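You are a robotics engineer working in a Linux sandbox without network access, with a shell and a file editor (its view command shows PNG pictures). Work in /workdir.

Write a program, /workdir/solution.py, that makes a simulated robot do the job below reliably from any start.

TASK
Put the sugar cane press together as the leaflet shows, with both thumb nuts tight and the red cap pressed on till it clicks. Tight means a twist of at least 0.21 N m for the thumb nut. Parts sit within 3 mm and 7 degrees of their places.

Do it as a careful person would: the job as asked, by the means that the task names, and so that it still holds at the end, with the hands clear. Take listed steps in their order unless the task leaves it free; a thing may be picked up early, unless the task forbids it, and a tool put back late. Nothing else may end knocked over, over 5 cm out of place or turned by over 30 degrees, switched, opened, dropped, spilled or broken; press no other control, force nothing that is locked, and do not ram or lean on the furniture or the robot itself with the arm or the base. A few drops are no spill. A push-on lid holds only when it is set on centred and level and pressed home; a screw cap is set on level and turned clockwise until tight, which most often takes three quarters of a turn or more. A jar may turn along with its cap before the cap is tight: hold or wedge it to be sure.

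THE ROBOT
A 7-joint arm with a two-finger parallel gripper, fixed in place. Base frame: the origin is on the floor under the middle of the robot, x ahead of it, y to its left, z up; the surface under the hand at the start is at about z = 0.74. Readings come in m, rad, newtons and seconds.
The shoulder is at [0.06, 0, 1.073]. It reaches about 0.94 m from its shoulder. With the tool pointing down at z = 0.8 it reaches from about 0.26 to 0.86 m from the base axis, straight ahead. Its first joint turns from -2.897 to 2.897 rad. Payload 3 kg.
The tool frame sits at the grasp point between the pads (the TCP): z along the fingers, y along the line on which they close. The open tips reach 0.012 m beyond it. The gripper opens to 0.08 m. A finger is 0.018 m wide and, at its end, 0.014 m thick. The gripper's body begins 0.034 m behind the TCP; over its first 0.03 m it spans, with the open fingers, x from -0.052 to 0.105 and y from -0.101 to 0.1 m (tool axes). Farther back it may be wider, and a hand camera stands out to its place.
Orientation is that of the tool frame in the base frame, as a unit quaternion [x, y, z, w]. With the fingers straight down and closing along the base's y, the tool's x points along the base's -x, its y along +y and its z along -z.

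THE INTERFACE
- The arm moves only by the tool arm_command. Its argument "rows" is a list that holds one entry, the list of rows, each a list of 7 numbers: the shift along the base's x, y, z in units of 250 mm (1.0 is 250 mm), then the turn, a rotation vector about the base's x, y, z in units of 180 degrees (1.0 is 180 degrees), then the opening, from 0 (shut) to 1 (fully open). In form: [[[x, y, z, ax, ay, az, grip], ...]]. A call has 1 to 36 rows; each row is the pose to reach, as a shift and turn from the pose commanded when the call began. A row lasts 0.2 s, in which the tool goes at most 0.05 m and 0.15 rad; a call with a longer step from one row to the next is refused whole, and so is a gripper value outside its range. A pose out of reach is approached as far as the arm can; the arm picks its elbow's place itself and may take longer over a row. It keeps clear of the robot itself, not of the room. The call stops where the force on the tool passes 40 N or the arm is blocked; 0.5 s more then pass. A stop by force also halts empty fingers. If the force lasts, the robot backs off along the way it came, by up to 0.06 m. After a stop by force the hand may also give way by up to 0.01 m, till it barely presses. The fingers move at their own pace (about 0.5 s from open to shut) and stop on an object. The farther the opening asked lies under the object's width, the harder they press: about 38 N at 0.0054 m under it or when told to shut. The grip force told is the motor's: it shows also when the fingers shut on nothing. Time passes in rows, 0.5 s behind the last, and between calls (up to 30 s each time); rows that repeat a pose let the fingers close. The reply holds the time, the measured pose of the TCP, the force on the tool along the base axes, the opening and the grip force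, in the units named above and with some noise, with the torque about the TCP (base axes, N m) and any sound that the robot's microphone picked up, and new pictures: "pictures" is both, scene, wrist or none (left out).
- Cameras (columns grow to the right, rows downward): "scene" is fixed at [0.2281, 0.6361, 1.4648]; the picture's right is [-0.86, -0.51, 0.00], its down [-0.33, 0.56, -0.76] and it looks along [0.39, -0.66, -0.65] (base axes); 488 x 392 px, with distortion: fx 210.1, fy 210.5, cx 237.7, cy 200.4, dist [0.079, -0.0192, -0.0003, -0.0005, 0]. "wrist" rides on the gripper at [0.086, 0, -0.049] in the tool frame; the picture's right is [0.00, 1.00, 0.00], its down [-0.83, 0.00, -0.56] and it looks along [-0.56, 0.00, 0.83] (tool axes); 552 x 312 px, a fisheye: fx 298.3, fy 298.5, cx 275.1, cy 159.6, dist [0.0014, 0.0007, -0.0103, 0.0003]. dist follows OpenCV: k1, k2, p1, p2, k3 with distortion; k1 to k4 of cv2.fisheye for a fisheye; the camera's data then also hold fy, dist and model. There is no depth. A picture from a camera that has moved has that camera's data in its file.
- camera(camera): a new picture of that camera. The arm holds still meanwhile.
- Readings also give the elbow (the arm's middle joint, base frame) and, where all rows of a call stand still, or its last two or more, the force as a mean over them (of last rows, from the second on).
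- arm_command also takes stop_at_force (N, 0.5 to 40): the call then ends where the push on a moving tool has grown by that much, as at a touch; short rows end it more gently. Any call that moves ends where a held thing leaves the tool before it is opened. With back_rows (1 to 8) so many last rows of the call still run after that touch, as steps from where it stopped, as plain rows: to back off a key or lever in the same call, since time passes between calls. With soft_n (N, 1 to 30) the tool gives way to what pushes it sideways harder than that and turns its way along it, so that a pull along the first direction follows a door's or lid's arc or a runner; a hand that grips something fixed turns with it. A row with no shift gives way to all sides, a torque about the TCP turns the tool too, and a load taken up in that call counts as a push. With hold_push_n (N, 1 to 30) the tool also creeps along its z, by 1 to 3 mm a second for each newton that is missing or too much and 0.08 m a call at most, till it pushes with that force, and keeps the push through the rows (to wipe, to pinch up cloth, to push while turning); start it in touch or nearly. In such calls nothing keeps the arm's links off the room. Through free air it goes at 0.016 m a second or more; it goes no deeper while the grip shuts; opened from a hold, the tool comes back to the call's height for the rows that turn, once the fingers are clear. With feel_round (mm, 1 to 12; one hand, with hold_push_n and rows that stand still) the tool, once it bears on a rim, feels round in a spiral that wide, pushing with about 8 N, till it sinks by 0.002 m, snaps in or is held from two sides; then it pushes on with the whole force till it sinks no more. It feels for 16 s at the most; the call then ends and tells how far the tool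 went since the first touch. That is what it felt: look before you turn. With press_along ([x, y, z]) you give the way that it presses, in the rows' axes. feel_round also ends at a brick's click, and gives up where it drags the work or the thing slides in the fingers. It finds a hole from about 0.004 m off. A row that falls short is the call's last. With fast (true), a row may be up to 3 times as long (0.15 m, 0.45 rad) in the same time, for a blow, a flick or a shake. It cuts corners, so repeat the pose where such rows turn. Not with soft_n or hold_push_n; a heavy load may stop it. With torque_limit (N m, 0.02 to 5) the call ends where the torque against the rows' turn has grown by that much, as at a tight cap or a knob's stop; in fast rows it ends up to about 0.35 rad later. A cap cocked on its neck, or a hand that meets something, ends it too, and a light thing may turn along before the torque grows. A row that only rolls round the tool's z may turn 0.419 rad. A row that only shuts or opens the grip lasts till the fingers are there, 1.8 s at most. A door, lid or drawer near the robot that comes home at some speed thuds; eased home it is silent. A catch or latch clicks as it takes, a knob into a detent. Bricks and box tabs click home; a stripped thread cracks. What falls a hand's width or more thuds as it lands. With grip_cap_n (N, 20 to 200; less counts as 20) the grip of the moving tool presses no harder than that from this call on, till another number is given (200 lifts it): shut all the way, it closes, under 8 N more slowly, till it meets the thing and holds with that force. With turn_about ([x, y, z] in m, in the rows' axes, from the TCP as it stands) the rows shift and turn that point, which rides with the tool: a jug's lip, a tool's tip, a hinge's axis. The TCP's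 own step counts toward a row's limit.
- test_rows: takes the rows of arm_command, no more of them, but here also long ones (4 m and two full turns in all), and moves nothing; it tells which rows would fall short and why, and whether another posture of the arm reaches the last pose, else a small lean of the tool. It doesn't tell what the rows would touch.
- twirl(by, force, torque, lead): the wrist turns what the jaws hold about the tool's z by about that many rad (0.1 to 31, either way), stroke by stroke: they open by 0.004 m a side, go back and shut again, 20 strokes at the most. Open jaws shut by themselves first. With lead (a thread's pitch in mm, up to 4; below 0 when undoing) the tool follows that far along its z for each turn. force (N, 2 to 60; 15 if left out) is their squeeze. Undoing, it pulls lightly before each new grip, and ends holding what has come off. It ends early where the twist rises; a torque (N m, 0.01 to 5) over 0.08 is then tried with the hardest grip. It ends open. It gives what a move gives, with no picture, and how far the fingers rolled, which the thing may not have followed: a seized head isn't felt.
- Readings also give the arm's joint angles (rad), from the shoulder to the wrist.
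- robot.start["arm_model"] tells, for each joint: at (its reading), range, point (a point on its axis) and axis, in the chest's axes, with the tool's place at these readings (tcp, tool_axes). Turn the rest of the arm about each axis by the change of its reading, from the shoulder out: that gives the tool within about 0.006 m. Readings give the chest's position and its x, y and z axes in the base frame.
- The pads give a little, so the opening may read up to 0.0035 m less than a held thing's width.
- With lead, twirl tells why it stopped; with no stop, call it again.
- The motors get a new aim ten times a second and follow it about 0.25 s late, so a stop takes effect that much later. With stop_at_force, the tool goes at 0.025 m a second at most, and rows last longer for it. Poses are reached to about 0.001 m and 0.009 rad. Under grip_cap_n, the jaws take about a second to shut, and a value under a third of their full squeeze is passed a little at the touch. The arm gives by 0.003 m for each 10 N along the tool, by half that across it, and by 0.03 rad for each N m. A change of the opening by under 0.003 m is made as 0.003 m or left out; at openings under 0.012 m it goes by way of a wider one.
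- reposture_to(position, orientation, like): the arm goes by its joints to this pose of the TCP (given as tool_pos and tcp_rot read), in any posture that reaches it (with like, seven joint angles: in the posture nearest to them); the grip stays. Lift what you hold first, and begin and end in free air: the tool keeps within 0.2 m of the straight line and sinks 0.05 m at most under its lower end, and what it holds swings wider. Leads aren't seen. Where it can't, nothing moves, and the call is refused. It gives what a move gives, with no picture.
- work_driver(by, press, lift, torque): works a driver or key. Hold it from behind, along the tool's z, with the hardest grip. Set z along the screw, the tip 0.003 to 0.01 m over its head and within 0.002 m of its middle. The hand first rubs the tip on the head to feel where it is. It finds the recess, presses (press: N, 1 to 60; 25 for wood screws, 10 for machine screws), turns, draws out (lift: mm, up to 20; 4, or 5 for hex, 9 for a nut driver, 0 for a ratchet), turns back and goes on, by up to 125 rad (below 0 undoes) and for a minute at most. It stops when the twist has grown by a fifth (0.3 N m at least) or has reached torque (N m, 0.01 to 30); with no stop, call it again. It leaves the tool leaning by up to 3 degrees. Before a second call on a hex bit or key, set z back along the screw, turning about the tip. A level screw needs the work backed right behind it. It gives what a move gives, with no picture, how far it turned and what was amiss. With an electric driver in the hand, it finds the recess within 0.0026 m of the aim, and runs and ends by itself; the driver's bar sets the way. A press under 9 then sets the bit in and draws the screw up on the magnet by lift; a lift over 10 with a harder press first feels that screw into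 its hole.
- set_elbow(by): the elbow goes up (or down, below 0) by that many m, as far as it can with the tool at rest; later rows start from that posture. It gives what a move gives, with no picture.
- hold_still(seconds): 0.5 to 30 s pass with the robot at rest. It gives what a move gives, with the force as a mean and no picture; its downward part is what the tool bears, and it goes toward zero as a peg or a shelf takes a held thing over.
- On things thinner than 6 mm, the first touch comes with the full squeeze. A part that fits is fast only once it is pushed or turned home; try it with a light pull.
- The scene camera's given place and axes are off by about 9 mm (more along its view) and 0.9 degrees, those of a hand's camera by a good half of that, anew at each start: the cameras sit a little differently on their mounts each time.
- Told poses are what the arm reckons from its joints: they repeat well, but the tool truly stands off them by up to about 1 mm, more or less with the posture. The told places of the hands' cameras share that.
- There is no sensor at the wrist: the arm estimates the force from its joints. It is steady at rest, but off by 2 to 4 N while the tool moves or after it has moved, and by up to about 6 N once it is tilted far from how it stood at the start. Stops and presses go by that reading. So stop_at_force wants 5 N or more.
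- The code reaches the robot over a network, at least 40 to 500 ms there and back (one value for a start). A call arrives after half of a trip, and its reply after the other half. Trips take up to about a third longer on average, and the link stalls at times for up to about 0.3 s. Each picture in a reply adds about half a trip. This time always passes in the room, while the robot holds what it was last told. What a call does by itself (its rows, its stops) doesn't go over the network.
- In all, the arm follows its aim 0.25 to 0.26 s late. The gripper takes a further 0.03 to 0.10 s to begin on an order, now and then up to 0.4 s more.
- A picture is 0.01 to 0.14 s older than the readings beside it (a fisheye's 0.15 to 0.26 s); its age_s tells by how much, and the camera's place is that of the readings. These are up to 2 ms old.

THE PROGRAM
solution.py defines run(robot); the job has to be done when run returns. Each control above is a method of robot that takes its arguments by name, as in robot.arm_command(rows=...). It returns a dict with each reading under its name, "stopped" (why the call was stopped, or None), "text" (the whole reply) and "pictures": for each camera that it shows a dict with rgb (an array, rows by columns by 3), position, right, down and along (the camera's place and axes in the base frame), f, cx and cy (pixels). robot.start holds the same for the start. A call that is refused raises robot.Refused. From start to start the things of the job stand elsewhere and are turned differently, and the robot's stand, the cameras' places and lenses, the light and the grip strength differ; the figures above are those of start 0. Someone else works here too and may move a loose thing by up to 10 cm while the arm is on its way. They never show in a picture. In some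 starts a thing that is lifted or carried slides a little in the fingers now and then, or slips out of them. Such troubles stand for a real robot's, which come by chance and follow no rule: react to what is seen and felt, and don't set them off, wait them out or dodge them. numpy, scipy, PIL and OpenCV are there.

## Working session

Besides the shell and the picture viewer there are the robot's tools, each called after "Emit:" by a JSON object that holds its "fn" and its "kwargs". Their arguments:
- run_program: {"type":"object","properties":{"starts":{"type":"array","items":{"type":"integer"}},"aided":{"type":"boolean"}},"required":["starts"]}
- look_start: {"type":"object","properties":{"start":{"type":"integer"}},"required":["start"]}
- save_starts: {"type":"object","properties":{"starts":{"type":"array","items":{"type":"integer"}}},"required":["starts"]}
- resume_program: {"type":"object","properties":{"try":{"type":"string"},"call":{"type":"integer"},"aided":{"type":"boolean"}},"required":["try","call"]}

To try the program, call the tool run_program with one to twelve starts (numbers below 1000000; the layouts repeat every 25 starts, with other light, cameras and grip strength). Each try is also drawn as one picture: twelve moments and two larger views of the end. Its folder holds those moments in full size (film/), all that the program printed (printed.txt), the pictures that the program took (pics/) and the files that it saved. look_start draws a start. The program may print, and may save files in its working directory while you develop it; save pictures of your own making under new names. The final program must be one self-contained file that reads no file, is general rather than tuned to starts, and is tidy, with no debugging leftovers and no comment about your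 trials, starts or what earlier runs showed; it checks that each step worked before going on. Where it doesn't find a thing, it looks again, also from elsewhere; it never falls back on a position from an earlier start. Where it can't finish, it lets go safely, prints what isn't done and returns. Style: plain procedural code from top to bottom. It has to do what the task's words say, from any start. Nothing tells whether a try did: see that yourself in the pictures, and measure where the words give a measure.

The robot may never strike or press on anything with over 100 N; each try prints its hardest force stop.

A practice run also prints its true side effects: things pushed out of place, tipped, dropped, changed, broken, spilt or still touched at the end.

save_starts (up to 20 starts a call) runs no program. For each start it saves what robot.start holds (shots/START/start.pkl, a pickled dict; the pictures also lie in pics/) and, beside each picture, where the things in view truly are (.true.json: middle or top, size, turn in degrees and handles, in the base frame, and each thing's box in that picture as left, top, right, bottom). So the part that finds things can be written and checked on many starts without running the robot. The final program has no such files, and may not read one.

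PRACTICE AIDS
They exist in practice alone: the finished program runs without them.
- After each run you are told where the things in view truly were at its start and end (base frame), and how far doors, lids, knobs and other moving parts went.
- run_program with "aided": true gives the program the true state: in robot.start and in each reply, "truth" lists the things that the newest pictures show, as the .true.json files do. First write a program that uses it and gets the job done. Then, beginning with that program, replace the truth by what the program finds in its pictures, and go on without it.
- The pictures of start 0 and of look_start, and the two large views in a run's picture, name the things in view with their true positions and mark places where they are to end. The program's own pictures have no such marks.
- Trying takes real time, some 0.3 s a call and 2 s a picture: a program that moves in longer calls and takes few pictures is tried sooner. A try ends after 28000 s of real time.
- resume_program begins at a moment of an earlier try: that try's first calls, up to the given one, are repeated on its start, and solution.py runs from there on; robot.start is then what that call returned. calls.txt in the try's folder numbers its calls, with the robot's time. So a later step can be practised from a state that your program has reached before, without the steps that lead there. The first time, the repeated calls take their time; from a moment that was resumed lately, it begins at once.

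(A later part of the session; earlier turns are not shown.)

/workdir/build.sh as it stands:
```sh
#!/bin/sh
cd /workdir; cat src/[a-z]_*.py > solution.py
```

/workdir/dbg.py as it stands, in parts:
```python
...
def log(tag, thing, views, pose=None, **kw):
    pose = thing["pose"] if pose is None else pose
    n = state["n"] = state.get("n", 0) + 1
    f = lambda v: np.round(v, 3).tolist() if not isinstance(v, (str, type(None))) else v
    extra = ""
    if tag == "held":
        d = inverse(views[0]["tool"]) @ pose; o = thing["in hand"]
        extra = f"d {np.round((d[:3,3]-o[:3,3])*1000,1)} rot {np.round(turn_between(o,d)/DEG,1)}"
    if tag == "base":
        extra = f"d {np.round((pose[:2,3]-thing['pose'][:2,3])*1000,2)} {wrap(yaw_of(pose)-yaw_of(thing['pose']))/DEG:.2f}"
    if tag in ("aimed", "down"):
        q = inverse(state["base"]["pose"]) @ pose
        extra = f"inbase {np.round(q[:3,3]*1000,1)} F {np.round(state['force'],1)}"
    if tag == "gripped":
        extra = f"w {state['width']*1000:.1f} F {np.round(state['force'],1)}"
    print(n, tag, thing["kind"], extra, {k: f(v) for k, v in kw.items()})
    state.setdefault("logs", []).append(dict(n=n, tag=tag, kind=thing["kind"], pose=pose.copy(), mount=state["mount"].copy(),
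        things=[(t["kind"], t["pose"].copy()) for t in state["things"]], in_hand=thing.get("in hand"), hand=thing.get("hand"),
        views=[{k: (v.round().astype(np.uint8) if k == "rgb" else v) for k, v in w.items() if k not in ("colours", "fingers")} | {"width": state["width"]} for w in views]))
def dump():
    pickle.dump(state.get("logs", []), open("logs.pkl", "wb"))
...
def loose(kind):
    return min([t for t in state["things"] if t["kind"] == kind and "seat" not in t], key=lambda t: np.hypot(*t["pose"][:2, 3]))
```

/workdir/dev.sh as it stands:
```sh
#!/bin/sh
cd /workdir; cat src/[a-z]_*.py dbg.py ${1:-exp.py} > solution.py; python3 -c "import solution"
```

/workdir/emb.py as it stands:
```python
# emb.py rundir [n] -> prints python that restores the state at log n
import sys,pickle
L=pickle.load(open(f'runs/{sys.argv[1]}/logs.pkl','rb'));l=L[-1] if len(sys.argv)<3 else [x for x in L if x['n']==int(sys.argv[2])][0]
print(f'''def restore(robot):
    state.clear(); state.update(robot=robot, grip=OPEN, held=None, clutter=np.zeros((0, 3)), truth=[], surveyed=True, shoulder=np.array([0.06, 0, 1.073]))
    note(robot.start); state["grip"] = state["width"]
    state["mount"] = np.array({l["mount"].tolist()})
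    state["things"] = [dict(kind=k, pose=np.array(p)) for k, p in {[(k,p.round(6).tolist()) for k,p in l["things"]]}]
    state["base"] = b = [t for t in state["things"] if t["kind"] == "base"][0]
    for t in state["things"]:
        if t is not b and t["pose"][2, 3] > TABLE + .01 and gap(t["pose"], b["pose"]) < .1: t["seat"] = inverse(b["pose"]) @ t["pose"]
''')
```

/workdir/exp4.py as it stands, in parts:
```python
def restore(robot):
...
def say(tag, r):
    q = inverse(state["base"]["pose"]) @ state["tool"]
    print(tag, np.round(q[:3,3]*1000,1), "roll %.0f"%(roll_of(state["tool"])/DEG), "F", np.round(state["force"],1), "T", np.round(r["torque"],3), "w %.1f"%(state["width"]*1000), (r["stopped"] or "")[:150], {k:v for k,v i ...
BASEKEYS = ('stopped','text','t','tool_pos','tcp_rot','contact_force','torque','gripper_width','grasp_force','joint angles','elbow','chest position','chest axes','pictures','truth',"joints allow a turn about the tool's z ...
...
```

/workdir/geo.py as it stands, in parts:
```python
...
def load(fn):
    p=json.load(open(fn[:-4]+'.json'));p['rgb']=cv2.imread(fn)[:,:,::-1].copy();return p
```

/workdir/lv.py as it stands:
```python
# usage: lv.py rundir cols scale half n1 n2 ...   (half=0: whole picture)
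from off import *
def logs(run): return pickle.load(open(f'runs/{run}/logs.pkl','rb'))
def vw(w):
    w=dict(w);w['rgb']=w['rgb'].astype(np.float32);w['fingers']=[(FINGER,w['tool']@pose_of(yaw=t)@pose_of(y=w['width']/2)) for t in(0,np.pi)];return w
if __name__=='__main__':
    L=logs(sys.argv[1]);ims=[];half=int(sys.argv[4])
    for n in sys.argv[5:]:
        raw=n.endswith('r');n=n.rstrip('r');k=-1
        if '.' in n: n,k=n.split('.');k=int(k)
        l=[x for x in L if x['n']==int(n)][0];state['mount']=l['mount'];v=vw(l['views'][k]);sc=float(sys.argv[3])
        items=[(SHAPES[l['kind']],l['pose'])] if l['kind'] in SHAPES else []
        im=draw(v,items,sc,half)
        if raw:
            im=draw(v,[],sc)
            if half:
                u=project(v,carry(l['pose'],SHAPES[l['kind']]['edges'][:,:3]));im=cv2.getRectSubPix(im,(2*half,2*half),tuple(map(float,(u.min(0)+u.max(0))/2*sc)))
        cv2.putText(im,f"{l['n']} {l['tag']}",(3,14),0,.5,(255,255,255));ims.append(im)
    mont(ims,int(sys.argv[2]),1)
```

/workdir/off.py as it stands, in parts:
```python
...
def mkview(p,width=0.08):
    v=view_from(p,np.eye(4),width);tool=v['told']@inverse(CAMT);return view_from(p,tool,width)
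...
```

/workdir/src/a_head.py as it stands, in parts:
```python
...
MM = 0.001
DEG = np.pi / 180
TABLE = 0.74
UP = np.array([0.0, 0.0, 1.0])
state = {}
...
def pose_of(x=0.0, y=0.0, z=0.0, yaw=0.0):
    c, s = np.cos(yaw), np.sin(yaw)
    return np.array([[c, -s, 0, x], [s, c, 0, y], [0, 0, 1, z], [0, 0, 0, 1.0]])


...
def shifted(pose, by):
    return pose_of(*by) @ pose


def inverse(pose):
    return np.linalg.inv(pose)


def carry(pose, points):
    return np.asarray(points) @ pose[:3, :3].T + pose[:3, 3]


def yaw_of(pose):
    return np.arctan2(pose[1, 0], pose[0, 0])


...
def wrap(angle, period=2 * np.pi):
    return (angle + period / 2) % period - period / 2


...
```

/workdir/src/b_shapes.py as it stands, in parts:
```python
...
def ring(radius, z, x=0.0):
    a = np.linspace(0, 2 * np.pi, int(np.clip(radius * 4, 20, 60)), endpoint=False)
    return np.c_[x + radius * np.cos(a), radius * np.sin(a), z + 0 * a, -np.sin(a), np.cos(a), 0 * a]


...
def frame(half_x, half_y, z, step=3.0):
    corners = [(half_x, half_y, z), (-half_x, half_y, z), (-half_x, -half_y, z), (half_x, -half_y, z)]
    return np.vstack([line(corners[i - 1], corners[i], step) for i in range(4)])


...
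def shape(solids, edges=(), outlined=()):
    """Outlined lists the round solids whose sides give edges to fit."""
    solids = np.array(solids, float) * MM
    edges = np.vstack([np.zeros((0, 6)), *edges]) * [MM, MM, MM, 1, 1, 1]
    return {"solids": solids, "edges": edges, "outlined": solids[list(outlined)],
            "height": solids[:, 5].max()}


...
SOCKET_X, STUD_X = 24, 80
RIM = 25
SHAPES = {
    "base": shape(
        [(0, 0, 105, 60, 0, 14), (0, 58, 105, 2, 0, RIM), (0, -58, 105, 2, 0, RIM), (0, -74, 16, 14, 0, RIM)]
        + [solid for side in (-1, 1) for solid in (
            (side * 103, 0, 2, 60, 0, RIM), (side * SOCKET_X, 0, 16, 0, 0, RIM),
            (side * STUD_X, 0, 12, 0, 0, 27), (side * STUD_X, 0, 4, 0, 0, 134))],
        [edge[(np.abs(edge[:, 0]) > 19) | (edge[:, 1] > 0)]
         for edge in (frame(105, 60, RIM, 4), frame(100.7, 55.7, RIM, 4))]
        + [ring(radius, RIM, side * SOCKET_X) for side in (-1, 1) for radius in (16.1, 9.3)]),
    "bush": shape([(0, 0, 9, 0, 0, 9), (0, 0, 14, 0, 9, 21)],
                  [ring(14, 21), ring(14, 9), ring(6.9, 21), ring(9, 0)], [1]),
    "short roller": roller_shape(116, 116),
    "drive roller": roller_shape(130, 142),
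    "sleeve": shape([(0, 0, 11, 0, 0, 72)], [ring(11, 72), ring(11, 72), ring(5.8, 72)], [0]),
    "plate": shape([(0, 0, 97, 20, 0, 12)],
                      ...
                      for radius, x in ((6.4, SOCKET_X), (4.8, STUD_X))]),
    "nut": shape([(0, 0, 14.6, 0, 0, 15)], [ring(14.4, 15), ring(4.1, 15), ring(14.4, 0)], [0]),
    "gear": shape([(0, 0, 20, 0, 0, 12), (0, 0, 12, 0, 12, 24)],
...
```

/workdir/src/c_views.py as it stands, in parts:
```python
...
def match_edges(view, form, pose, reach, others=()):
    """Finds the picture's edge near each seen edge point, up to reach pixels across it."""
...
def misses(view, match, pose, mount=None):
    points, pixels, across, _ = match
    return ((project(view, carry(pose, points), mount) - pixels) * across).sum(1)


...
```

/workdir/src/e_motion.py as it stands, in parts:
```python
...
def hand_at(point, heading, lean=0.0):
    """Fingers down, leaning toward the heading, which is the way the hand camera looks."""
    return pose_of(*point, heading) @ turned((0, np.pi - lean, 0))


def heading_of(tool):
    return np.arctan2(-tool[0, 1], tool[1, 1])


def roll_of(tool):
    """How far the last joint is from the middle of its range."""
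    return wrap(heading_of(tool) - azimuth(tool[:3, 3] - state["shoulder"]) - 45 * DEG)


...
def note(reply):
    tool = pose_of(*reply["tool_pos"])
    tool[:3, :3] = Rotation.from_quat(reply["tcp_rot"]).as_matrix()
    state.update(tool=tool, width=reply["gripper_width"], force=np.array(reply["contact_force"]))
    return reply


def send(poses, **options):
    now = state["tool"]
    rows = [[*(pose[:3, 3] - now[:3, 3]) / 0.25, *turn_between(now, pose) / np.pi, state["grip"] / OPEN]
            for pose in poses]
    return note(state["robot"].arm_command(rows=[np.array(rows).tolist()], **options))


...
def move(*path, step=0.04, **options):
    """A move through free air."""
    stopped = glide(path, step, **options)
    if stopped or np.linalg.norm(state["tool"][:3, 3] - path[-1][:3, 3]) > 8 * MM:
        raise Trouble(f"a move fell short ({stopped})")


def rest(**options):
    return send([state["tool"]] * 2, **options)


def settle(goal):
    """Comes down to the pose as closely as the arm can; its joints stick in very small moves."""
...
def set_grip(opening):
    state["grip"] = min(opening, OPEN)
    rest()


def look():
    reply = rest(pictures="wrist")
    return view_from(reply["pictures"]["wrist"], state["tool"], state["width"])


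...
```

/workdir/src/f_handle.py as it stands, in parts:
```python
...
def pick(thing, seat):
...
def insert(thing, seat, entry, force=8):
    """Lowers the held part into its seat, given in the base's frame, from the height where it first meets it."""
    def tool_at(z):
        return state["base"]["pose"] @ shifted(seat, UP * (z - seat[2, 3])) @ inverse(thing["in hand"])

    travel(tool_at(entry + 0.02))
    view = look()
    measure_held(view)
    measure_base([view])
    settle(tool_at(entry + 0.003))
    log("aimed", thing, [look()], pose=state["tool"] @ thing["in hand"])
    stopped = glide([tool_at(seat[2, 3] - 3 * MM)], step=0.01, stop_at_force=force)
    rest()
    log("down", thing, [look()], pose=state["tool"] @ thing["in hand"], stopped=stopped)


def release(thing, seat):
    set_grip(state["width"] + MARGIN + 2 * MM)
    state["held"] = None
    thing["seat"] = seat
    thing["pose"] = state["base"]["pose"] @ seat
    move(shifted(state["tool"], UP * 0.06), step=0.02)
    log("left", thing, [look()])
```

View /workdir/pics/m.png

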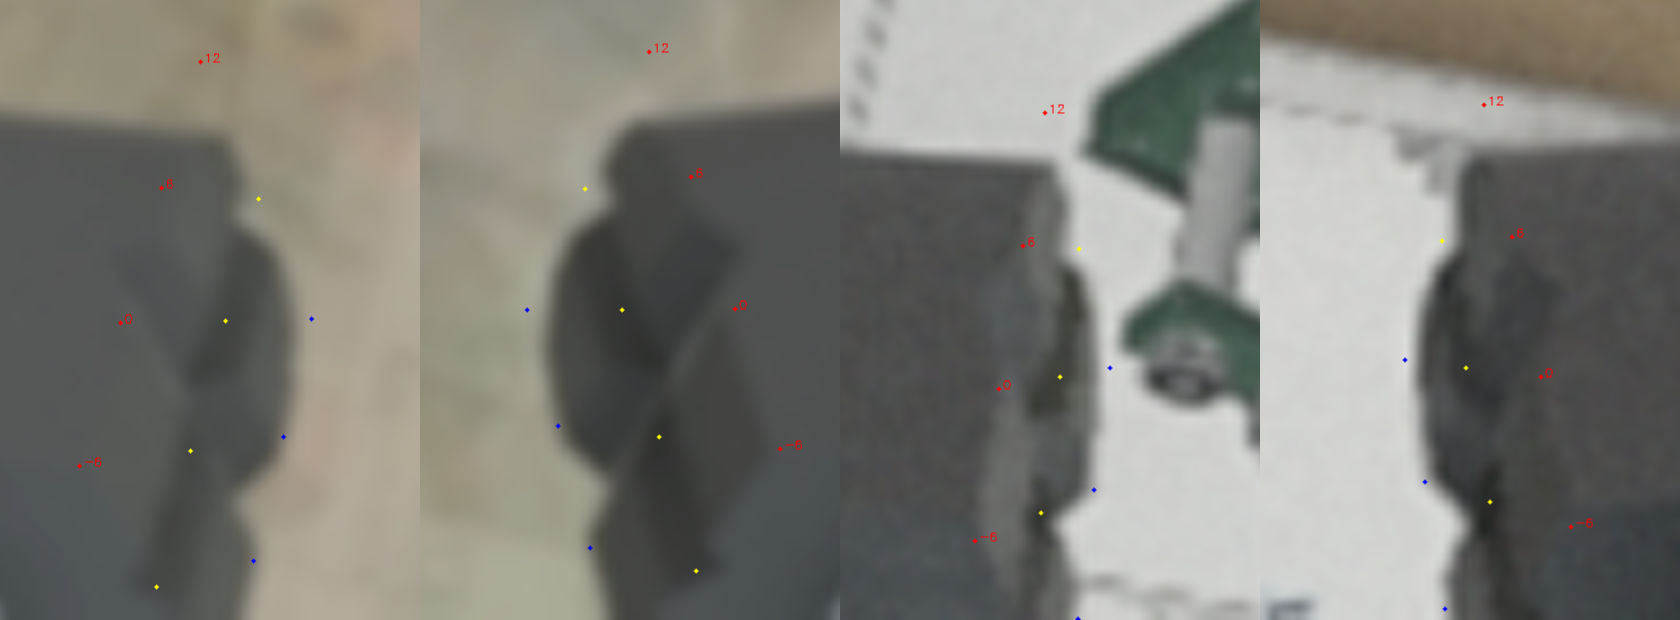

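```bash
cd /workdir; python3 emb.py 012_start3 > exp4.py; sed -n '/^def say/,/^BASEKEYS/p' exp3.py >> exp4.py; cat >> exp4.py <<'E'
def run(robot):
    restore(robot)
    try:
        T = hand_at((state["base"]["pose"] @ pose_of(-.08))[:3,3] + UP * 0.1335, heading_of(state["tool"]))
        settle(T); set_grip(0); rest(); h0 = heading_of(state["tool"])
        for step, n in ((-0.2, 5), (0.2, 4), (0.1, 22)):
            for k in range(n):
                R = [note(robot.arm_command(rows=[[[0,0,0,0,0,-step/np.pi*i/3,0] for i in (1,2,3)]]))]
                R += [note(robot.hold_still(seconds=0.5)) for _ in range(5)]
                print("%.2f:%.2f(%.2f) z%.1f" % (wrap(h0 - heading_of(state["tool"])), np.mean([r["torque"][2] for r in R]), np.std([r["torque"][2] for r in R]), (state["tool"][2,3]-TABLE)*1000), R[0]["stopped"] or "", end=" ")
                for r in R:
                    extra = {k:v for k,v in r.items() if k not in BASEKEYS and k != "mean force"}
                    if extra: print(extra)
            print()
        set_grip(0.045)
        move(shifted(state["tool"], UP * 0.06), step=0.02); look()
    finally:
        dump()
E
./dev.sh exp4.py
```

```text
(no output)
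```

Emit:
{"fn": "resume_program", "kwargs": {"try": "013_start3", "call": 267, "aided": true}}

```text
start 3: the program ran to its end; ended at 852 s after 193 calls; force stops 0; side effects: none; picture: runs/015_start3/film.png
truly, at the start (base frame, m): cane press base middle [0.636, 0.15, 0.807], turned -90.0 degrees; brass bush middle [0.518, 0.221, 0.75], turned -133.0 degrees; short roller middle [0.769, 0.233, 0.798], turned -174.0 degrees; spacer sleeve middle [0.596, 0.482, 0.776], turned -78.0 degrees; gear wheel middle [0.697, -0.27, 0.752], turned 156.0 degrees; brass bush middle [0.661, 0.397, 0.75], turned -7.0 degrees; drive roller middle [0.543, 0.36, 0.811], turned -136.0 degrees; spacer sleeve middle [0.472, 0.391, 0.776], turned 172.0 degrees; gear wheel middle [0.441, 0.185, 0.752], turned -77.0 degrees; top plate middle [0.518, -0.055, 0.746], turned -16.0 degrees; crank middle [0.783, -0.072, 0.771], turned -58.0 degrees; thumb nut middle [0.661, -0.08, 0.747], turned -24.0 degrees; thumb nut middle [0.552, -0.185, 0.747], turned -147.0 degrees; spindle cap middle [0.739, -0.174, 0.748], turned 178.0 degrees
truly, at the end (base frame, m): cane press base middle [0.636, 0.15, 0.807], turned -90.0 degrees; short roller middle [0.65, 0.175, 0.82], turned 89.0 degrees; spacer sleeve middle [0.65, 0.07, 0.806], turned -112.0 degrees; gear wheel middle [0.697, -0.27, 0.752], turned 156.0 degrees; drive roller middle [0.65, 0.127, 0.833], turned -165.0 degrees; spacer sleeve middle [0.65, 0.23, 0.806], turned 152.0 degrees; gear wheel middle [0.441, 0.185, 0.752], turned -77.0 degrees; top plate middle [0.649, 0.151, 0.848], turned 90.0 degrees; crank middle [0.783, -0.072, 0.771], turned -58.0 degrees; thumb nut middle [0.661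, -0.08, 0.747], turned -24.0 degrees; thumb nut middle [0.65, 0.23, 0.861], turned -130.0 degrees; spindle cap middle [0.739, -0.174, 0.748], turned 178.0 degrees; roller holder middle [0.75, 0.395, 0.753], turned -90.0 degrees; cane press leaflet middle [0.93, 0.237, 0.873], turned -92.0 degrees
-0.20:0.04(0.04) z133.2  -0.40:-0.01(0.02) z133.2  -0.60:0.06(0.01) z133.2  -0.79:0.08(0.00) z133.2  -1.00:0.04(0.00) z133.2  
-0.80:0.10(0.01) z133.2  -0.61:0.01(0.01) z133.2  -0.41:0.00(0.01) z133.1  -0.21:0.06(0.04) z133.1  
-0.10:0.15(0.06) z133.1  -0.01:0.19(0.10) z133.2  0.09:0.28(0.18) z133.2  0.19:0.43(0.13) z133.1  0.29:0.14(0.15) z133.0  0.40:0.14(0.11) z132.9  0.50:0.05(0.14) z132.8  0.60:-0.11(0.12) z132.8  0.70:0.19(0.14) z132.9  0.80:0.15(0.14) z133.0  0.90:0.22(0.10) z133.0  1.00:-0.03(0.13) z133.1  1.10:-0.12(0.14) z133.2  1.20:0.03(0.11) z133.4  1.29:0.26(0.12) z133.6  1.39:0.22(0.11) z133.6  1.50:0.19(0.12) z133.6  1.60:0.08(0.10) z133.6  1.70:-0.04(0.10) z133.7  1.79:0.23(0.10) z133.6  1.90:0.21(0.11) z133.5  2.00:0.27(0.13) z133.4
```

```bash
cd /workdir; python3 emb.py 012_start3 > exp4.py; sed -n '/^def say/,/^BASEKEYS/p' exp3.py >> exp4.py; cat >> exp4.py <<'E'
def run(robot):
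    restore(robot)
    try:
        T = hand_at((state["base"]["pose"] @ pose_of(-.08))[:3,3] + UP * 0.1335, heading_of(state["tool"]))
        settle(T); set_grip(0); print(rest()["grasp_force"]); h0 = heading_of(state["tool"])
        for step, n in ((-0.4, 1), (0.1, 12)):
            for k in range(n):
                R = [note(robot.arm_command(rows=[[[0,0,0,0,0,-step/np.pi,0]]]))]
                R += [note(robot.hold_still(seconds=0.5)) for _ in range(4)]
                print("%.2f:" % wrap(h0 - heading_of(state["tool"])), [r["torque"][2] for r in R], [round(r["joint angles"][6],3) for r in R[::4]], R[-1]["gripper_width"], R[-1]["torque"][:2], R[-1]["contact_force"])
        set_grip(0.045)
        move(shifted(state["tool"], UP * 0.06), step=0.02); look()
    finally:
        dump()
E
./dev.sh exp4.py
```

```text
(no output)
```

Emit:
{"fn": "resume_program", "kwargs": {"try": "013_start3", "call": 267, "aided": true}}

```text
start 3: the program ran to its end; ended at 688 s after 72 calls; force stops 0; side effects: none; picture: runs/016_start3/film.png
truly, at the start (base frame, m): cane press base middle [0.636, 0.15, 0.807], turned -90.0 degrees; brass bush middle [0.518, 0.221, 0.75], turned -133.0 degrees; short roller middle [0.769, 0.233, 0.798], turned -174.0 degrees; spacer sleeve middle [0.596, 0.482, 0.776], turned -78.0 degrees; gear wheel middle [0.697, -0.27, 0.752], turned 156.0 degrees; brass bush middle [0.661, 0.397, 0.75], turned -7.0 degrees; drive roller middle [0.543, 0.36, 0.811], turned -136.0 degrees; spacer sleeve middle [0.472, 0.391, 0.776], turned 172.0 degrees; gear wheel middle [0.441, 0.185, 0.752], turned -77.0 degrees; top plate middle [0.518, -0.055, 0.746], turned -16.0 degrees; crank middle [0.783, -0.072, 0.771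], turned -58.0 degrees; thumb nut middle [0.661, -0.08, 0.747], turned -24.0 degrees; thumb nut middle [0.552, -0.185, 0.747], turned -147.0 degrees; spindle cap middle [0.739, -0.174, 0.748], turned 178.0 degrees
truly, at the end (base frame, m): cane press base middle [0.636, 0.15, 0.807], turned -90.0 degrees; short roller middle [0.65, 0.175, 0.82], turned 89.0 degrees; spacer sleeve middle [0.65, 0.07, 0.806], turned -112.0 degrees; gear wheel middle [0.697, -0.27, 0.752], turned 156.0 degrees; drive roller middle [0.65, 0.127, 0.833], turned -165.0 degrees; spacer sleeve middle [0.65, 0.23, 0.806], turned 152.0 degrees; gear wheel middle [0.441, 0.185, 0.752], turned -77.0 degrees; top plate middle [0.649, 0.151, 0.848], turned 90.0 degrees; crank middle [0.783, -0.072, 0.771], turned -58.0 degrees; thumb nut middle [0.661, -0.08, 0.747], turned -24.0 degrees; thumb nut middle [0.65, 0.23, 0.861], turned -127.0 degrees; spindle cap middle [0.739, -0.174, 0.748], turned 178.0 degrees; roller holder middle [0.75, 0.395, 0.753], turned -90.0 degrees; cane press leaflet middle [0.93, 0.237, 0.873], turned -92.0 degrees
36.0
-0.40: [-0.06, -0.02, -0.02, -0.02, -0.01] [-0.759, -0.761] 0.0285 [-0.08, -0.03] [-3.3, 0.2, 0.3]
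-0.30: [0.15, 0.13, 0.13, 0.12, 0.11] [-0.674, -0.674] 0.0285 [-0.15, 0.13] [-1.4, 0.7, -0.7]
-0.20: [0.23, 0.22, 0.15, 0.16, 0.13] [-0.588, -0.581] 0.0285 [-0.03, 0.3] [-1.8, 1.3, 0.6]
-0.11: [0.24, 0.22, 0.11, 0.08, 0.1] [-0.497, -0.494] 0.0285 [-0.16, 0.25] [-1.6, 1.3, -0.4]
-0.00: [0.25, 0.11, 0.19, 0.08, 0.06] [-0.407, -0.4] 0.0285 [-0.13, 0.04] [-3.6, 2.3, -0.4]
0.10: [0.38, 0.32, 0.02, 0.26, 0.15] [-0.314, -0.304] 0.0285 [-0.31, -0.02] [-2.2, 2.4, -1.0]
0.19: [0.54, 0.46, 0.4, 0.28, 0.14] [-0.23, -0.216] 0.0285 [-0.08, 0.11] [-5.2, 1.3, 1.2]
0.30: [0.44, 0.39, 0.34, 0.1, 0.02] [-0.129, -0.12] 0.0289 [-0.31, -0.01] [-1.6, 1.4, 0.1]
0.40: [0.36, 0.11, -0.04, 0.14, 0.28] [-0.033, -0.024] 0.0293 [-0.02, 0.07] [-2.0, 2.4, 1.4]
0.50: [0.34, 0.13, 0.1, -0.08, 0.17] [0.059, 0.066] 0.0289 [0.22, 0.22] [-1.5, 2.7, 0.6]
0.61: [0.1, 0.03, -0.06, -0.26, -0.29] [0.157, 0.164] 0.0285 [-0.06, 0.01] [-1.3, 2.4, 0.6]
0.70: [0.41, 0.24, 0.06, 0.28, 0.24] [0.239, 0.248] 0.0285 [0.16, 0.11] [-2.0, 3.1, 0.3]
0.79: [0.52, 0.46, 0.42, 0.39, 0.35] [0.33, 0.337] 0.0289 [-0.29, 0.06] [0.4, 4.0, 0.1]
```

```bash
cd /workdir; tail -1 runs/016_start3/calls.txt; python3 emb.py 012_start3 > exp4.py; sed -n '/^def say/,/^BASEKEYS/p' exp3.py >> exp4.py; cat >> exp4.py <<'E'
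def run(robot):
    restore(robot)
    B = state["base"]["pose"]
    n1 = min([t for t in state["things"] if t["kind"]=="nut"], key=lambda t: np.hypot(*(t["pose"][:2,3]-(.552,-.185)))) if not any(t["kind"]=="nut" and "seat" in t for t in state["things"]) else [t for t in state["things"] if t["kind"]=="nut" and "seat" in t][0]
    n1["seat"] = pose_of(-.08, 0, .114); n1["pose"] = B @ n1["seat"]
    for t in state["things"]:
        if "seat" in t and t["kind"] in ("plate",): t["seat"][2,3] = .102
        if "seat" in t and "roller" in t["kind"]: t["seat"][2,3] = .022
    try:
        thing = loose("nut")
        place = pick(thing, B @ pose_of(80 * MM, 0, 121 * MM))
        seat = inverse(state["base"]["pose"]) @ place
        insert(thing, seat, 134 * MM)
        r = note(robot.twirl(by=6.0, force=30, torque=0.26, lead=1.25)); say("twirl", r)
        state["held"] = None
        for k in range(6):
            state["grip"] = state["width"]
            settle(hand_at(carry(state["base"]["pose"], (.08, 0, .1355)), heading_of(state["tool"])))
            r = note(robot.twirl(by=9.0, force=30, torque=0.26, lead=1.25)); say("twirl", r)
            if r["stopped"]: break
        state["grip"] = state["width"]
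        G = hand_at(carry(state["base"]["pose"], (.08, 0, .1335)), heading_of(state["tool"]) + (1.0 if roll_of(state["tool"]) < 0 else 0))
        settle(G); set_grip(0)
        print([send([state["tool"] @ pose_of(yaw=0.12)])["torque"][2] for k in range(8)])
        release(thing, pose_of(.08, 0, .114))
        for kind, x, z, yaw, entry in [("gear", -24, 114, -1, 138), ("gear", 24, 114, 15, 164), ("crank", 24, 138, -75, 164), ("cap", 24, 152, 0, 164)]:
            thing = loose(kind)
            place = pick(thing, state["base"]["pose"] @ pose_of(x * MM, 0, z * MM, yaw * DEG))
            seat = inverse(state["base"]["pose"]) @ place
            insert(thing, seat, entry * MM)
            if kind == "cap":
                for f in (15, 25, 35):
                    r = send([shifted(state["tool"], -UP * 0.004 * k) for k in range(1, 5)], stop_at_force=f); say("press", r)
                    print(np.round((inverse(B) @ state["tool"] @ thing["in hand"])[:3,3]*1000,1))
                    if len([k for k in r if k not in BASEKEYS]) > 1: break
            release(thing, seat)
    finally:
        dump()
E
sed -i 's/stopped=stopped)/stopped=bool(stopped))/' src/f_handle.py; sed -i 's/    print(n, tag/    np.set_printoptions(suppress=True)\n    print(n, tag/; s/f = lambda v: np.round(v, 3).tolist() if not isinstance(v, (str, type(None))) else v/f = lambda v: np.round(np.array(v, float), 3).tolist() if not isinstance(v, (str, bool, type(None))) else v/' dbg.py; ./dev.sh exp4.py
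```

```text
339 688.0 s arm_command
```

Emit:
{"fn": "resume_program", "kwargs": {"try": "016_start3", "call": 339, "aided": true}}

```text
start 3: the program crashed; ended at 740 s after 20 calls; force stops 1, the hardest at 40 N; side effects: none; picture: runs/017_start3/film.png
truly, at the start (base frame, m): cane press base middle [0.636, 0.15, 0.807], turned -90.0 degrees; brass bush middle [0.518, 0.221, 0.75], turned -133.0 degrees; short roller middle [0.769, 0.233, 0.798], turned -174.0 degrees; spacer sleeve middle [0.596, 0.482, 0.776], turned -78.0 degrees; gear wheel middle [0.697, -0.27, 0.752], turned 156.0 degrees; brass bush middle [0.661, 0.397, 0.75], turned -7.0 degrees; drive roller middle [0.543, 0.36, 0.811], turned -136.0 degrees; spacer sleeve middle [0.472, 0.391, 0.776], turned 172.0 degrees; gear wheel middle [0.441, 0.185, 0.752], turned -77.0 degrees; top plate middle [0.518, -0.055, 0.746], turned -16.0 degrees; crank middle [0.783, -0.072, 0.771], turned -58.0 degrees; thumb nut middle [0.661, -0.08, 0.747], turned -24.0 degrees; thumb nut middle [0.552, -0.185, 0.747], turned -147.0 degrees; spindle cap middle [0.739, -0.174, 0.748], turned 178.0 degrees
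truly, at the end (base frame, m): cane press base middle [0.636, 0.15, 0.807], turned -90.0 degrees; short roller middle [0.65, 0.175, 0.82], turned 89.0 degrees; spacer sleeve middle [0.65, 0.07, 0.806], turned -112.0 degrees; drive roller middle [0.65, 0.127, 0.833], turned -165.0 degrees; spacer sleeve middle [0.65, 0.23, 0.806], turned 152.0 degrees; gear wheel middle [0.441, 0.185, 0.752], turned -77.0 degrees; top plate middle [0.649, 0.151, 0.848], turned 90.0 degrees; crank middle [0.783, -0.072, 0.771], turned -58.0 degrees; thumb nut middle [0.538, -0.102, 0.747], turned 104.0 degrees; thumb nut middle [0.65, 0.23, 0.861], turned -127.0 degrees; spindle cap middle [0.739, -0.174, 0.748], turned 178.0 degrees; cane press leaflet middle [0.93, 0.237, 0.873], turned -92.0 degrees; roller holder middle [0.75, 0.395, 0.753], turned -90.0 degrees
1 located nut  {'room': 0.016, 'agree': 0.518}
2 gripped nut w 29.3 F [ 0.7 -0.2  1.6] {}
3 held nut d [-3.9 -0.7  1.7] rot [ 0. -1. -0.] {'agree': 0.358}
4 base base d [0.23 1.1 ] 0.09 {'agree': 0.67}
5 aimed nut inbase [ 80.1  -0.1 137. ] F [0.6 0.  0.9] {}
6 down nut inbase [ 79.7  -0.1 132.2] F [ 0.5 -0.2  1.4] {'stopped': True}
twirl [ 82.6  -2.8 146.6] roll -2 F [ 0.3 -0.5  0.6] T [-0.04  0.05  0.02] w 0.0 the grip shut on nothing {'mean force': [0.32, -0.5, 0.57], 'fingers rolled': 3.142, 'strokes': 2}
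Traceback (most recent call last):
  File "solution.py", line 974, in run
    settle(hand_at(carry(state["base"]["pose"], (.08, 0, .1355)), heading_of(state["tool"])))
    ~~~~~~^^^^^^^^^^^^^^^^^^^^^^^^^^^^^^^^^^^^^^^^^^^^^^^^^^^^^^^^^^^^^^^^^^^^^^^^^^^^^^^^^^^
  File "solution.py", line 665, in settle
    move(goal, goal, step=0.015)
    ~~~~^^^^^^^^^^^^^^^^^^^^^^^^
  File "solution.py", line 656, in move
    raise Trouble(f"a move fell short ({stopped})")
<run_path>.Trouble: a move fell short (stopped in row 2: the force on the tool passed its limit at 40 N (the readings are from after the stop); the commanded pose is now the measured one)
```

```bash
cd /workdir; python3 lv.py 017_start3 4 4 190 1 2 3 3r; cp pics/m.png pics/m1.png; python3 lv.py 012_start3 4 4 190 1r 2r 3 5r; python3 -c "
import cv2,numpy as np
cv2.imwrite('pics/m.png',np.vstack([cv2.imread('pics/m1.png'),cv2.imread('pics/m.png')]))"
```

```text
(no output)
```

View /workdir/pics/m.png

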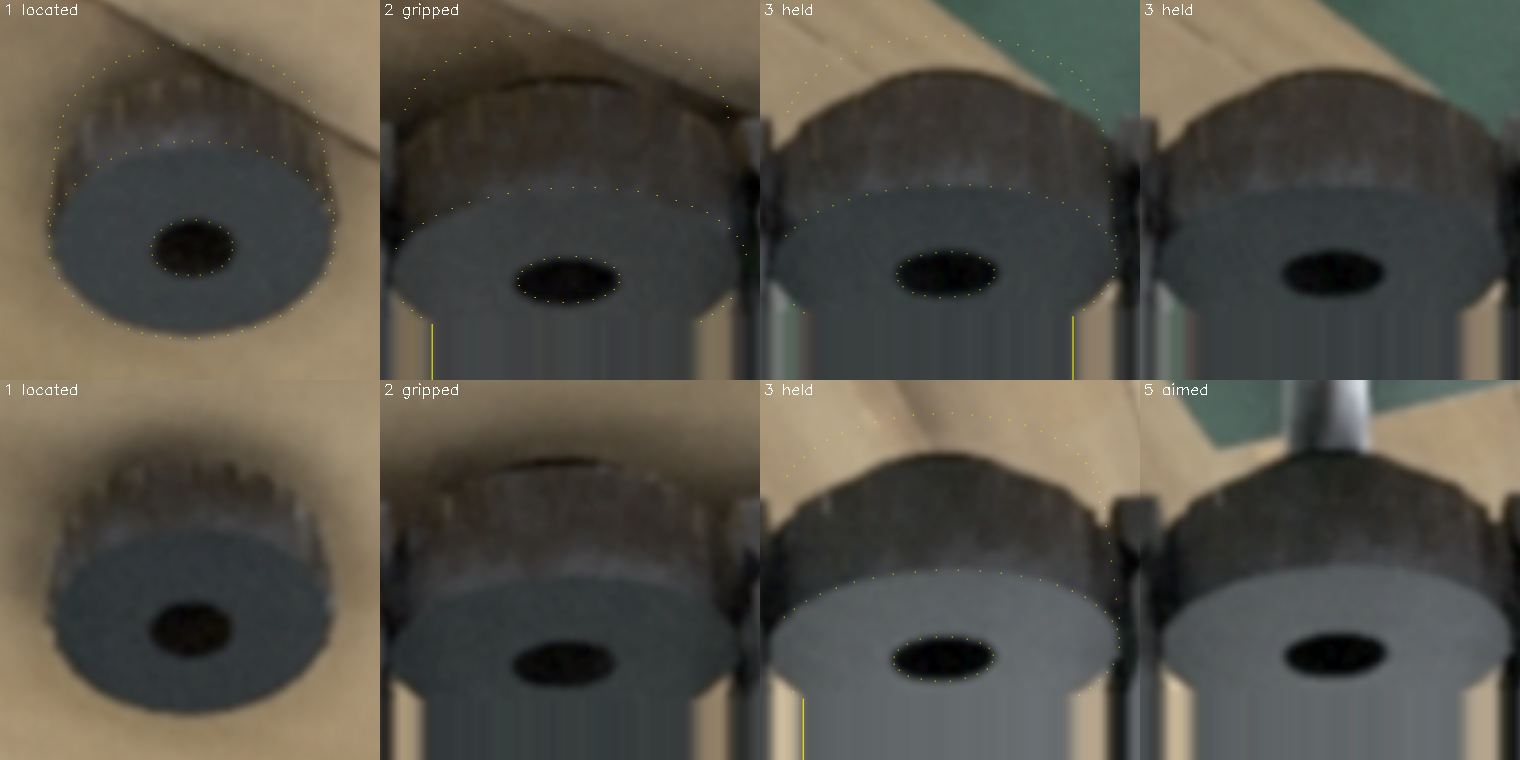

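```bash
cd /workdir; cat > dims.py <<'E'
# joint fit of ring radii/heights over logged table views: dims.py kind "r,z,x r,z ..." run:n ...
from lv import *
def joint(kind,rings,groups,fixz=(),iters=(2.5,2,1.5,1.5)):
    solids=SHAPES[kind]['solids']/MM
    def form(r,z,x=0): f=shape(solids*1.0,[ring(r,z,x)]);return f
    P=[g[1] for g in groups];R=np.array([r[:2] for r in rings],float);X=[(r[2] if len(r)>2 else 0) for r in rings]
    for reach in iters:
        M=[]
        for gi,(views,_,mount) in enumerate(groups):
            state['mount']=mount
            for v in views:
                for ri,(r,z) in enumerate(R):
                    f=form(r,z,X[ri]);f['solids']=f['solids']-np.array([0,0,.6*MM,0,-.3*MM,.3*MM]);m=match_edges(v,f,P[gi],reach)
                    if len(m[0]): M.append((gi,v,ri,m,(m[0][:,:2]/MM-(X[ri],0))/r,mount))
        def err(x):
            d=x[:3*len(P)].reshape(-1,3);q=x[3*len(P):].reshape(-1,2);E=[]
            for gi,v,ri,m,u,mount in M:
                pts=np.c_[u*q[ri,0]+(X[ri],0),np.full(len(u),q[ri,1])]*MM
                E.append(misses(v,(pts,*m[1:]),shifted(P[gi],d[gi]*MM),mount)*np.sqrt(m[3]))
            return np.concatenate(E+[d[:,2]*1.0,np.array([(q[i,1]-rings[i][1])*30 for i in fixz]),(q-R).ravel()*.3])
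        x=least_squares(err,np.r_[np.zeros(3*len(P)),R.ravel()],loss='cauchy',f_scale=.3*reach).x
        P=[shifted(p,d*MM) for p,d in zip(P,x[:3*len(P)].reshape(-1,3))];R=x[3*len(P):].reshape(-1,2)
    print(kind,np.round(R,2).tolist(),'z',[round((p[2,3]-TABLE)*1000,2) for p in P],'w',[round(float(np.mean(np.concatenate([m[3][3] for m in M if m[2]==i]+[[0]]))),2) for i in range(len(R))])
def grp(*specs):
    G=[]
    for sp in specs:
        run,n=sp.split(':');l=[x for x in logs(run) if x['n']==int(n)][0];G.append(([vw(w) for w in l['views']],l['pose'],l['mount']))
    return G
if __name__=='__main__':
    joint('nut',[(14,15),(4,15),(14.5,5)],grp('011_start3:1','012_start3:1','017_start3:1'),[0,1])
    joint('bush',[(14,21),(6.9,21),(14,9),(9,0),(5.8,20)],grp('009_start3:2','009_start3:9'),[0])
    joint('sleeve',[(11,72),(5.8,72),(11,0),(4.5,71)],grp('009_start3:30','009_start3:37'),[0,1])
    joint('short roller',[(22.3,76),(21.3,76),(22.3,70),(22,22),(22,16),(5.5,93)],grp('009_start3:16'),[0])
    joint('drive roller',[(22.3,76),(21.3,76),(22.3,70),(22,22),(22,16),(5.5,93)],grp('009_start3:23'),[0])
E
python3 dims.py
```

```text
nut [[13.99, 14.99], [4.14, 15.01], [14.59, 5.26]] z [np.float64(-0.23), np.float64(-0.01), np.float64(-0.12)] w [0.7, 0.88, 0.56]
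bush [[14.1, 21.0], [7.44, 21.05], [13.97, 8.78], [13.43, 7.54], [5.8, 20.0]] z [np.float64(-0.49), np.float64(-0.4)] w [0.99, 0.93, 0.88, 0.91, 0.0]
sleeve [[11.08, 72.0], [5.5, 72.0], [10.95, 0.62], [4.5, 71.0]] z [np.float64(0.04), np.float64(-0.02)] w [0.99, 0.94, 0.62, 0.0]
short roller [[22.15, 76.0], [22.14, 76.0], [21.53, 66.31], [22.14, 17.54], [22.12, 17.43], [5.38, 93.11]] z [np.float64(-0.14)] w [0.98, 0.98, 0.94, 0.87, 0.87, 0.65]
drive roller [[22.17, 76.0], [22.06, 76.27], [22.98, 73.69], [22.67, 21.25], [22.53, 19.17], [6.16, 92.66]] z [np.float64(2.23)] w [0.92, 0.97, 0.94, 0.85, 0.91, 0.82]
```

```bash
cd /workdir; cat > d2.py <<'E'
from lv import *
cal=pickle.load(open('cal.pkl','rb'))
B=SHAPES['base']
def parts(x):
    ho,hi,z1,R,r,z2,br,bz=x
    fr=[e[(np.abs(e[:,0])>19)|(e[:,1]>0)] for e in (frame(105,60,z1,4),frame(100.7,55.7,z1,4))]
    fr[0][:,:2]+=np.sign(fr[0][:,:2])*(np.abs(fr[0][:,3:5])<.5)*ho;fr[1][:,:2]+=np.sign(fr[1][:,:2])*(np.abs(fr[1][:,3:5])<.5)*hi
    def rg(r,z,x):
        q=ring(12,z,0);q[:,:2]*=r/12;q[:,0]+=x;return q
    return np.vstack(fr+[rg(a,z2,s*24) for s in(-1,1) for a in (R,r)]+[rg(br,bz,s*80) for s in(-1,1)])
for st in data.ST[:6]:
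    V=[mkview(p) for p in data.views(st)][-4:];state['mount'],b=cal[st];m0=state['mount'].copy()
    x=np.r_[0,0,25,16.1,9.3,25.5,10,30,m0/MM,b[:2,3]/MM,yaw_of(b)*100]
    P=lambda x:pose_of(x[14]*MM,x[15]*MM,TABLE,x[16]/100)
    for reach in (3,2,1.5,1.5):
        E=parts(x[:8]);f=dict(B);f['edges']=E*[MM,MM,MM,1,1,1];f['solids']=B['solids']-[0,0,0,0,0,.001];state['mount']=x[8:14]*MM
        M=[match_edges(v,f,P(x),reach) for v in V];I=[np.argmin(np.linalg.norm(m[0][:,None]-f['edges'][None,:,:3],axis=2),1) for m in M]
        def err(y):
            E=parts(y[:8])[:,:3]*MM
            return np.concatenate([misses(v,(E[i],*m[1:]),P(y),y[8:14]*MM)*np.sqrt(m[3]) for v,m,i in zip(V,M,I)]+[[(y[2]-25)*100]])
        x=least_squares(err,x,loss='cauchy',f_scale=.3*reach).x
    print(st,np.round(x[:8],2),np.round(x[8:14]-m0/MM,2))
E
python3 d2.py
```

```text
25 [-0.55 -0.75 25.   16.14  9.09 24.63 11.09 29.21] [-1.   -1.25  0.73 -4.25  2.9   3.21]
26 [-0.44 -0.45 25.   16.08  9.41 25.24 11.12 29.54] [ 1.91 -0.51  0.63 -1.71 -7.15  0.4 ]
29 [-0.61 -0.74 25.   16.15  9.27 25.05 11.11 29.36] [-0.16  0.15  1.29  1.48  0.09  1.62]
30 [-0.61 -0.57 25.   16.09  9.44 24.93 11.1  29.39] [-0.09 -1.31  1.13 -3.88 -0.39  0.1 ]
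33 [-0.75 -0.73 25.   16.1   9.25 25.07 11.07 28.97] [-0.62 -1.24  0.88 -4.09  2.03 -0.81]
35 [-0.69 -0.68 25.   16.06  9.52 25.3  11.04 29.24] [-1.83 -1.85  0.71 -6.21  6.88 -2.85]
```

```bash
cd /workdir; cat t1.py; python3 - <<'E'
p='src/b_shapes.py';t=open(p).read()
t=t.replace("RIM = 25","RIM = 26")
t=t.replace("(side * STUD_X, 0, 12, 0, 0, 27)","(side * STUD_X, 0, 11, 0, 0, 30)")
t=t.replace("(frame(105, 60, RIM, 4), frame(100.7, 55.7, RIM, 4))","(frame(104.4, 59.4, RIM, 4), frame(100.1, 55.1, RIM, 4))")
t=t.replace("+ [ring(radius, RIM, side * SOCKET_X) for side in (-1, 1) for radius in (16.1, 9.3)]),","""+ [ring(radius, z, side * x) for side in (-1, 1)
           for radius, z, x in ((16.1, RIM, SOCKET_X), (9.3, RIM, SOCKET_X), (11.1, 30, STUD_X))]),""")
t=t.replace("[(0, 0, 105, 60, 0, 14), (0, 58, 105, 2, 0, RIM), (0, -58, 105, 2, 0, RIM)","[(0, 0, 104.4, 59.4, 0, 14), (0, 57.2, 104.4, 2.2, 0, RIM), (0, -57.2, 104.4, 2.2, 0, RIM)")
t=t.replace("(side * 103, 0, 2, 60, 0, RIM)","(side * 102.2, 0, 2.2, 59.4, 0, RIM)")
t=t.replace('''shape([(0, 0, 14.6, 0, 0, 15)], [ring(14.4, 15), ring(4.1, 15), ring(14.4, 0)], [0])''','''shape([(0, 0, 9, 0, 0, 5), (0, 0, 14.3, 0, 5, 15)], [ring(14, 15), ring(4.1, 15), ring(14.6, 5.2)], [1])''')
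t=t.replace("[ring(11, 72), ring(11, 72), ring(5.8, 72)]","[ring(11.05, 72), ring(11, 0.5), ring(5.5, 72)]")
t=t.replace("ring(14, 21), ring(14, 9), ring(6.9, 21), ring(9, 0)","ring(14.05, 21), ring(14, 9), ring(7.3, 21), ring(9, 0)")
open(p,'w').write(t)
E
./build.sh; python3 t1.py
```

```text
from off import *
out={}
for st in data.ST:
    V=[mkview(p) for p in data.views(st)];t0=time.time()
    state['mount']=np.zeros(6);sc=[round(float(spot_base(v)[0]),2) for v in V]
    b=calibrate(V);T=[tpose(t) for t in data.truth(st)];tb=T[0][1]
    per=[fit(SHAPES['base'],b,[v],ON_TABLE,(2,1.5)) for v in V[-4:]]
    print(st,np.round(state['mount']*1000,1),'d',np.round((b-tb)[:3,3]*1000,1),round(wrap(yaw_of(b)-yaw_of(tb))/DEG,2),'views',[(*np.round((p-b)[:2,3]*1000,1).tolist(),round(float(wrap(yaw_of(p)-yaw_of(b))/DEG),2),round(float(q),2)) for p,q in per],round(time.time()-t0,1))
    if st<30: print('   ',sc)
    out[st]=(state['mount'].copy(),b)
pickle.dump(out,open('cal.pkl','wb'))
25 [-1.8  2.  -1.7  5.3  4.6 -0.5] d [ 0.3 -0.4  0. ] -0.35 views [(0.2, 0.0, 0.11, 0.79), (-0.2, 0.0, 0.01, 0.8), (0.3, -0.1, -0.04, 0.77), (-0.2, -0.0, -0.08, 0.86)] 2.3
    [0.0, 0.64, 0.93, 0.78, 0.94, 0.79, 0.91, 0.54, 0.0, 0.88, 0.92, 0.82, 0.9]
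26 [-4.3  4.8 -2.5 11.9  9.   2.5] d [-0.  -0.3  0. ] -0.25 views [(0.1, 0.1, 0.05, 0.86), (-0.1, 0.0, -0.02, 0.8), (-0.2, 0.0, 0.05, 0.88), (-0.6, 0.5, -0.05, 0.86)] 2.1
    [0.59, 0.94, 0.66, 0.82, 0.0, 0.49, 0.0, 0.0, 0.0, 0.95, 0.71, 0.92, 0.5]
29 [-2.8  4.1 -4.6 -0.3  5.4  1.4] d [-0.7 -0.8  0. ] -0.54 views [(-0.1, -0.1, -0.02, 0.77), (0.0, 0.1, 0.06, 0.76), (0.1, 0.1, -0.21, 0.8), (0.1, -0.0, -0.0, 0.83)] 2.4
    [0.0, 0.94, 0.0, 0.93, 0.6, 0.95, 0.0, 0.74, 0.0, 0.91, 0.84, 0.81, 0.71]
30 [ 8.  -2.5  1.1 14.8  7.8  1. ] d [ 0.7 -0.1  0. ] 0.17 views [(0.1, 0.0, 0.07, 0.86), (0.2, 0.2, -0.07, 0.81), (0.1, -0.2, -0.03, 0.86), (-0.1, -0.0, -0.02, 0.83)] 2.8
33 [ 1.  -0.8  1.6 -0.1 -5.3  9.3] d [0.2 1.  0. ] -0.3 views [(-0.2, -0.0, -0.02, 0.72), (-0.0, 0.2, -0.03, 0.79), (0.3, -0.2, 0.03, 0.8), (-0.1, -0.1, -0.07, 0.83)] 2.7
35 [-1.7  0.4  3.1  7.5  1.8 -0.4] d [-0.3 -1.1  0. ] -0.5 views [(-0.2, 0.3, 0.15, 0.85), (0.2, 0.1, -0.12, 0.79), (-0.1, -0.6, -0.07, 0.87), (-0.4, 0.3, -0.1, 0.8)] 2.6
37 [ -4.7  -0.1 -14.8   1.9  -5.3   1. ] d [ 1.2 -0.   0. ] 0.05 views [(0.5, 0.6, 0.28, 0.81), (-0.1, -0.8, -0.23, 0.81), (0.0, 0.0, 0.18, 0.82), (-0.2, 0.1, 0.04, 0.79)] 3.3
39 [-5.9  4.7  3.6 -1.3  4.8 -1.7] d [-0.5 -0.3  0. ] -0.23 views [(-0.1, 0.1, 0.03, 0.83), (0.1, 0.0, -0.05, 0.82), (0.2, -0.0, -0.15, 0.86), (0.0, -0.1, -0.0, 0.9)] 2.8
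41 [ 3.3  2.6 -0.3 -3.   3.6 10.1] d [-1.5  0.6  0. ] 0.24 views [(-0.0, 0.1, 0.0, 0.74), (-0.2, 0.1, -0.06, 0.75), (0.4, 0.3, -0.12, 0.81), (-0.1, -0.2, 0.06, 0.82)] 2.7
46 [ 2.1 -3.2  4.3  4.2 16.  -8.3] d [-0.6 -0.7  0. ] -0.06 views [(0.2, 0.8, 0.24, 0.8), (0.4, -0.1, 0.09, 0.81), (-0.6, -0.5, -0.26, 0.82), (-0.1, 0.1, -0.07, 0.86)] 2.9
47 [-1.3  5.9  4.5  3.3  1.5  2.3] d [ 0.8 -0.3  0. ] -0.19 views [(0.3, 0.7, 0.17, 0.85), (0.3, -0.7, -0.05, 0.79), (-0.2, -0.1, 0.05, 0.87), (-0.2, 0.1, -0.07, 0.81)] 3.4
49 [-1.1 -2.2 -1.7  4.2 10.4  5.8] d [-0.6 -0.3  0. ] -0.1 views [(-0.1, 0.1, 0.18, 0.85), (0.1, 0.1, 0.04, 0.84), (0.1, -0.2, -0.2, 0.87), (-0.0, -0.0, -0.11, 0.78)] 2.3
```

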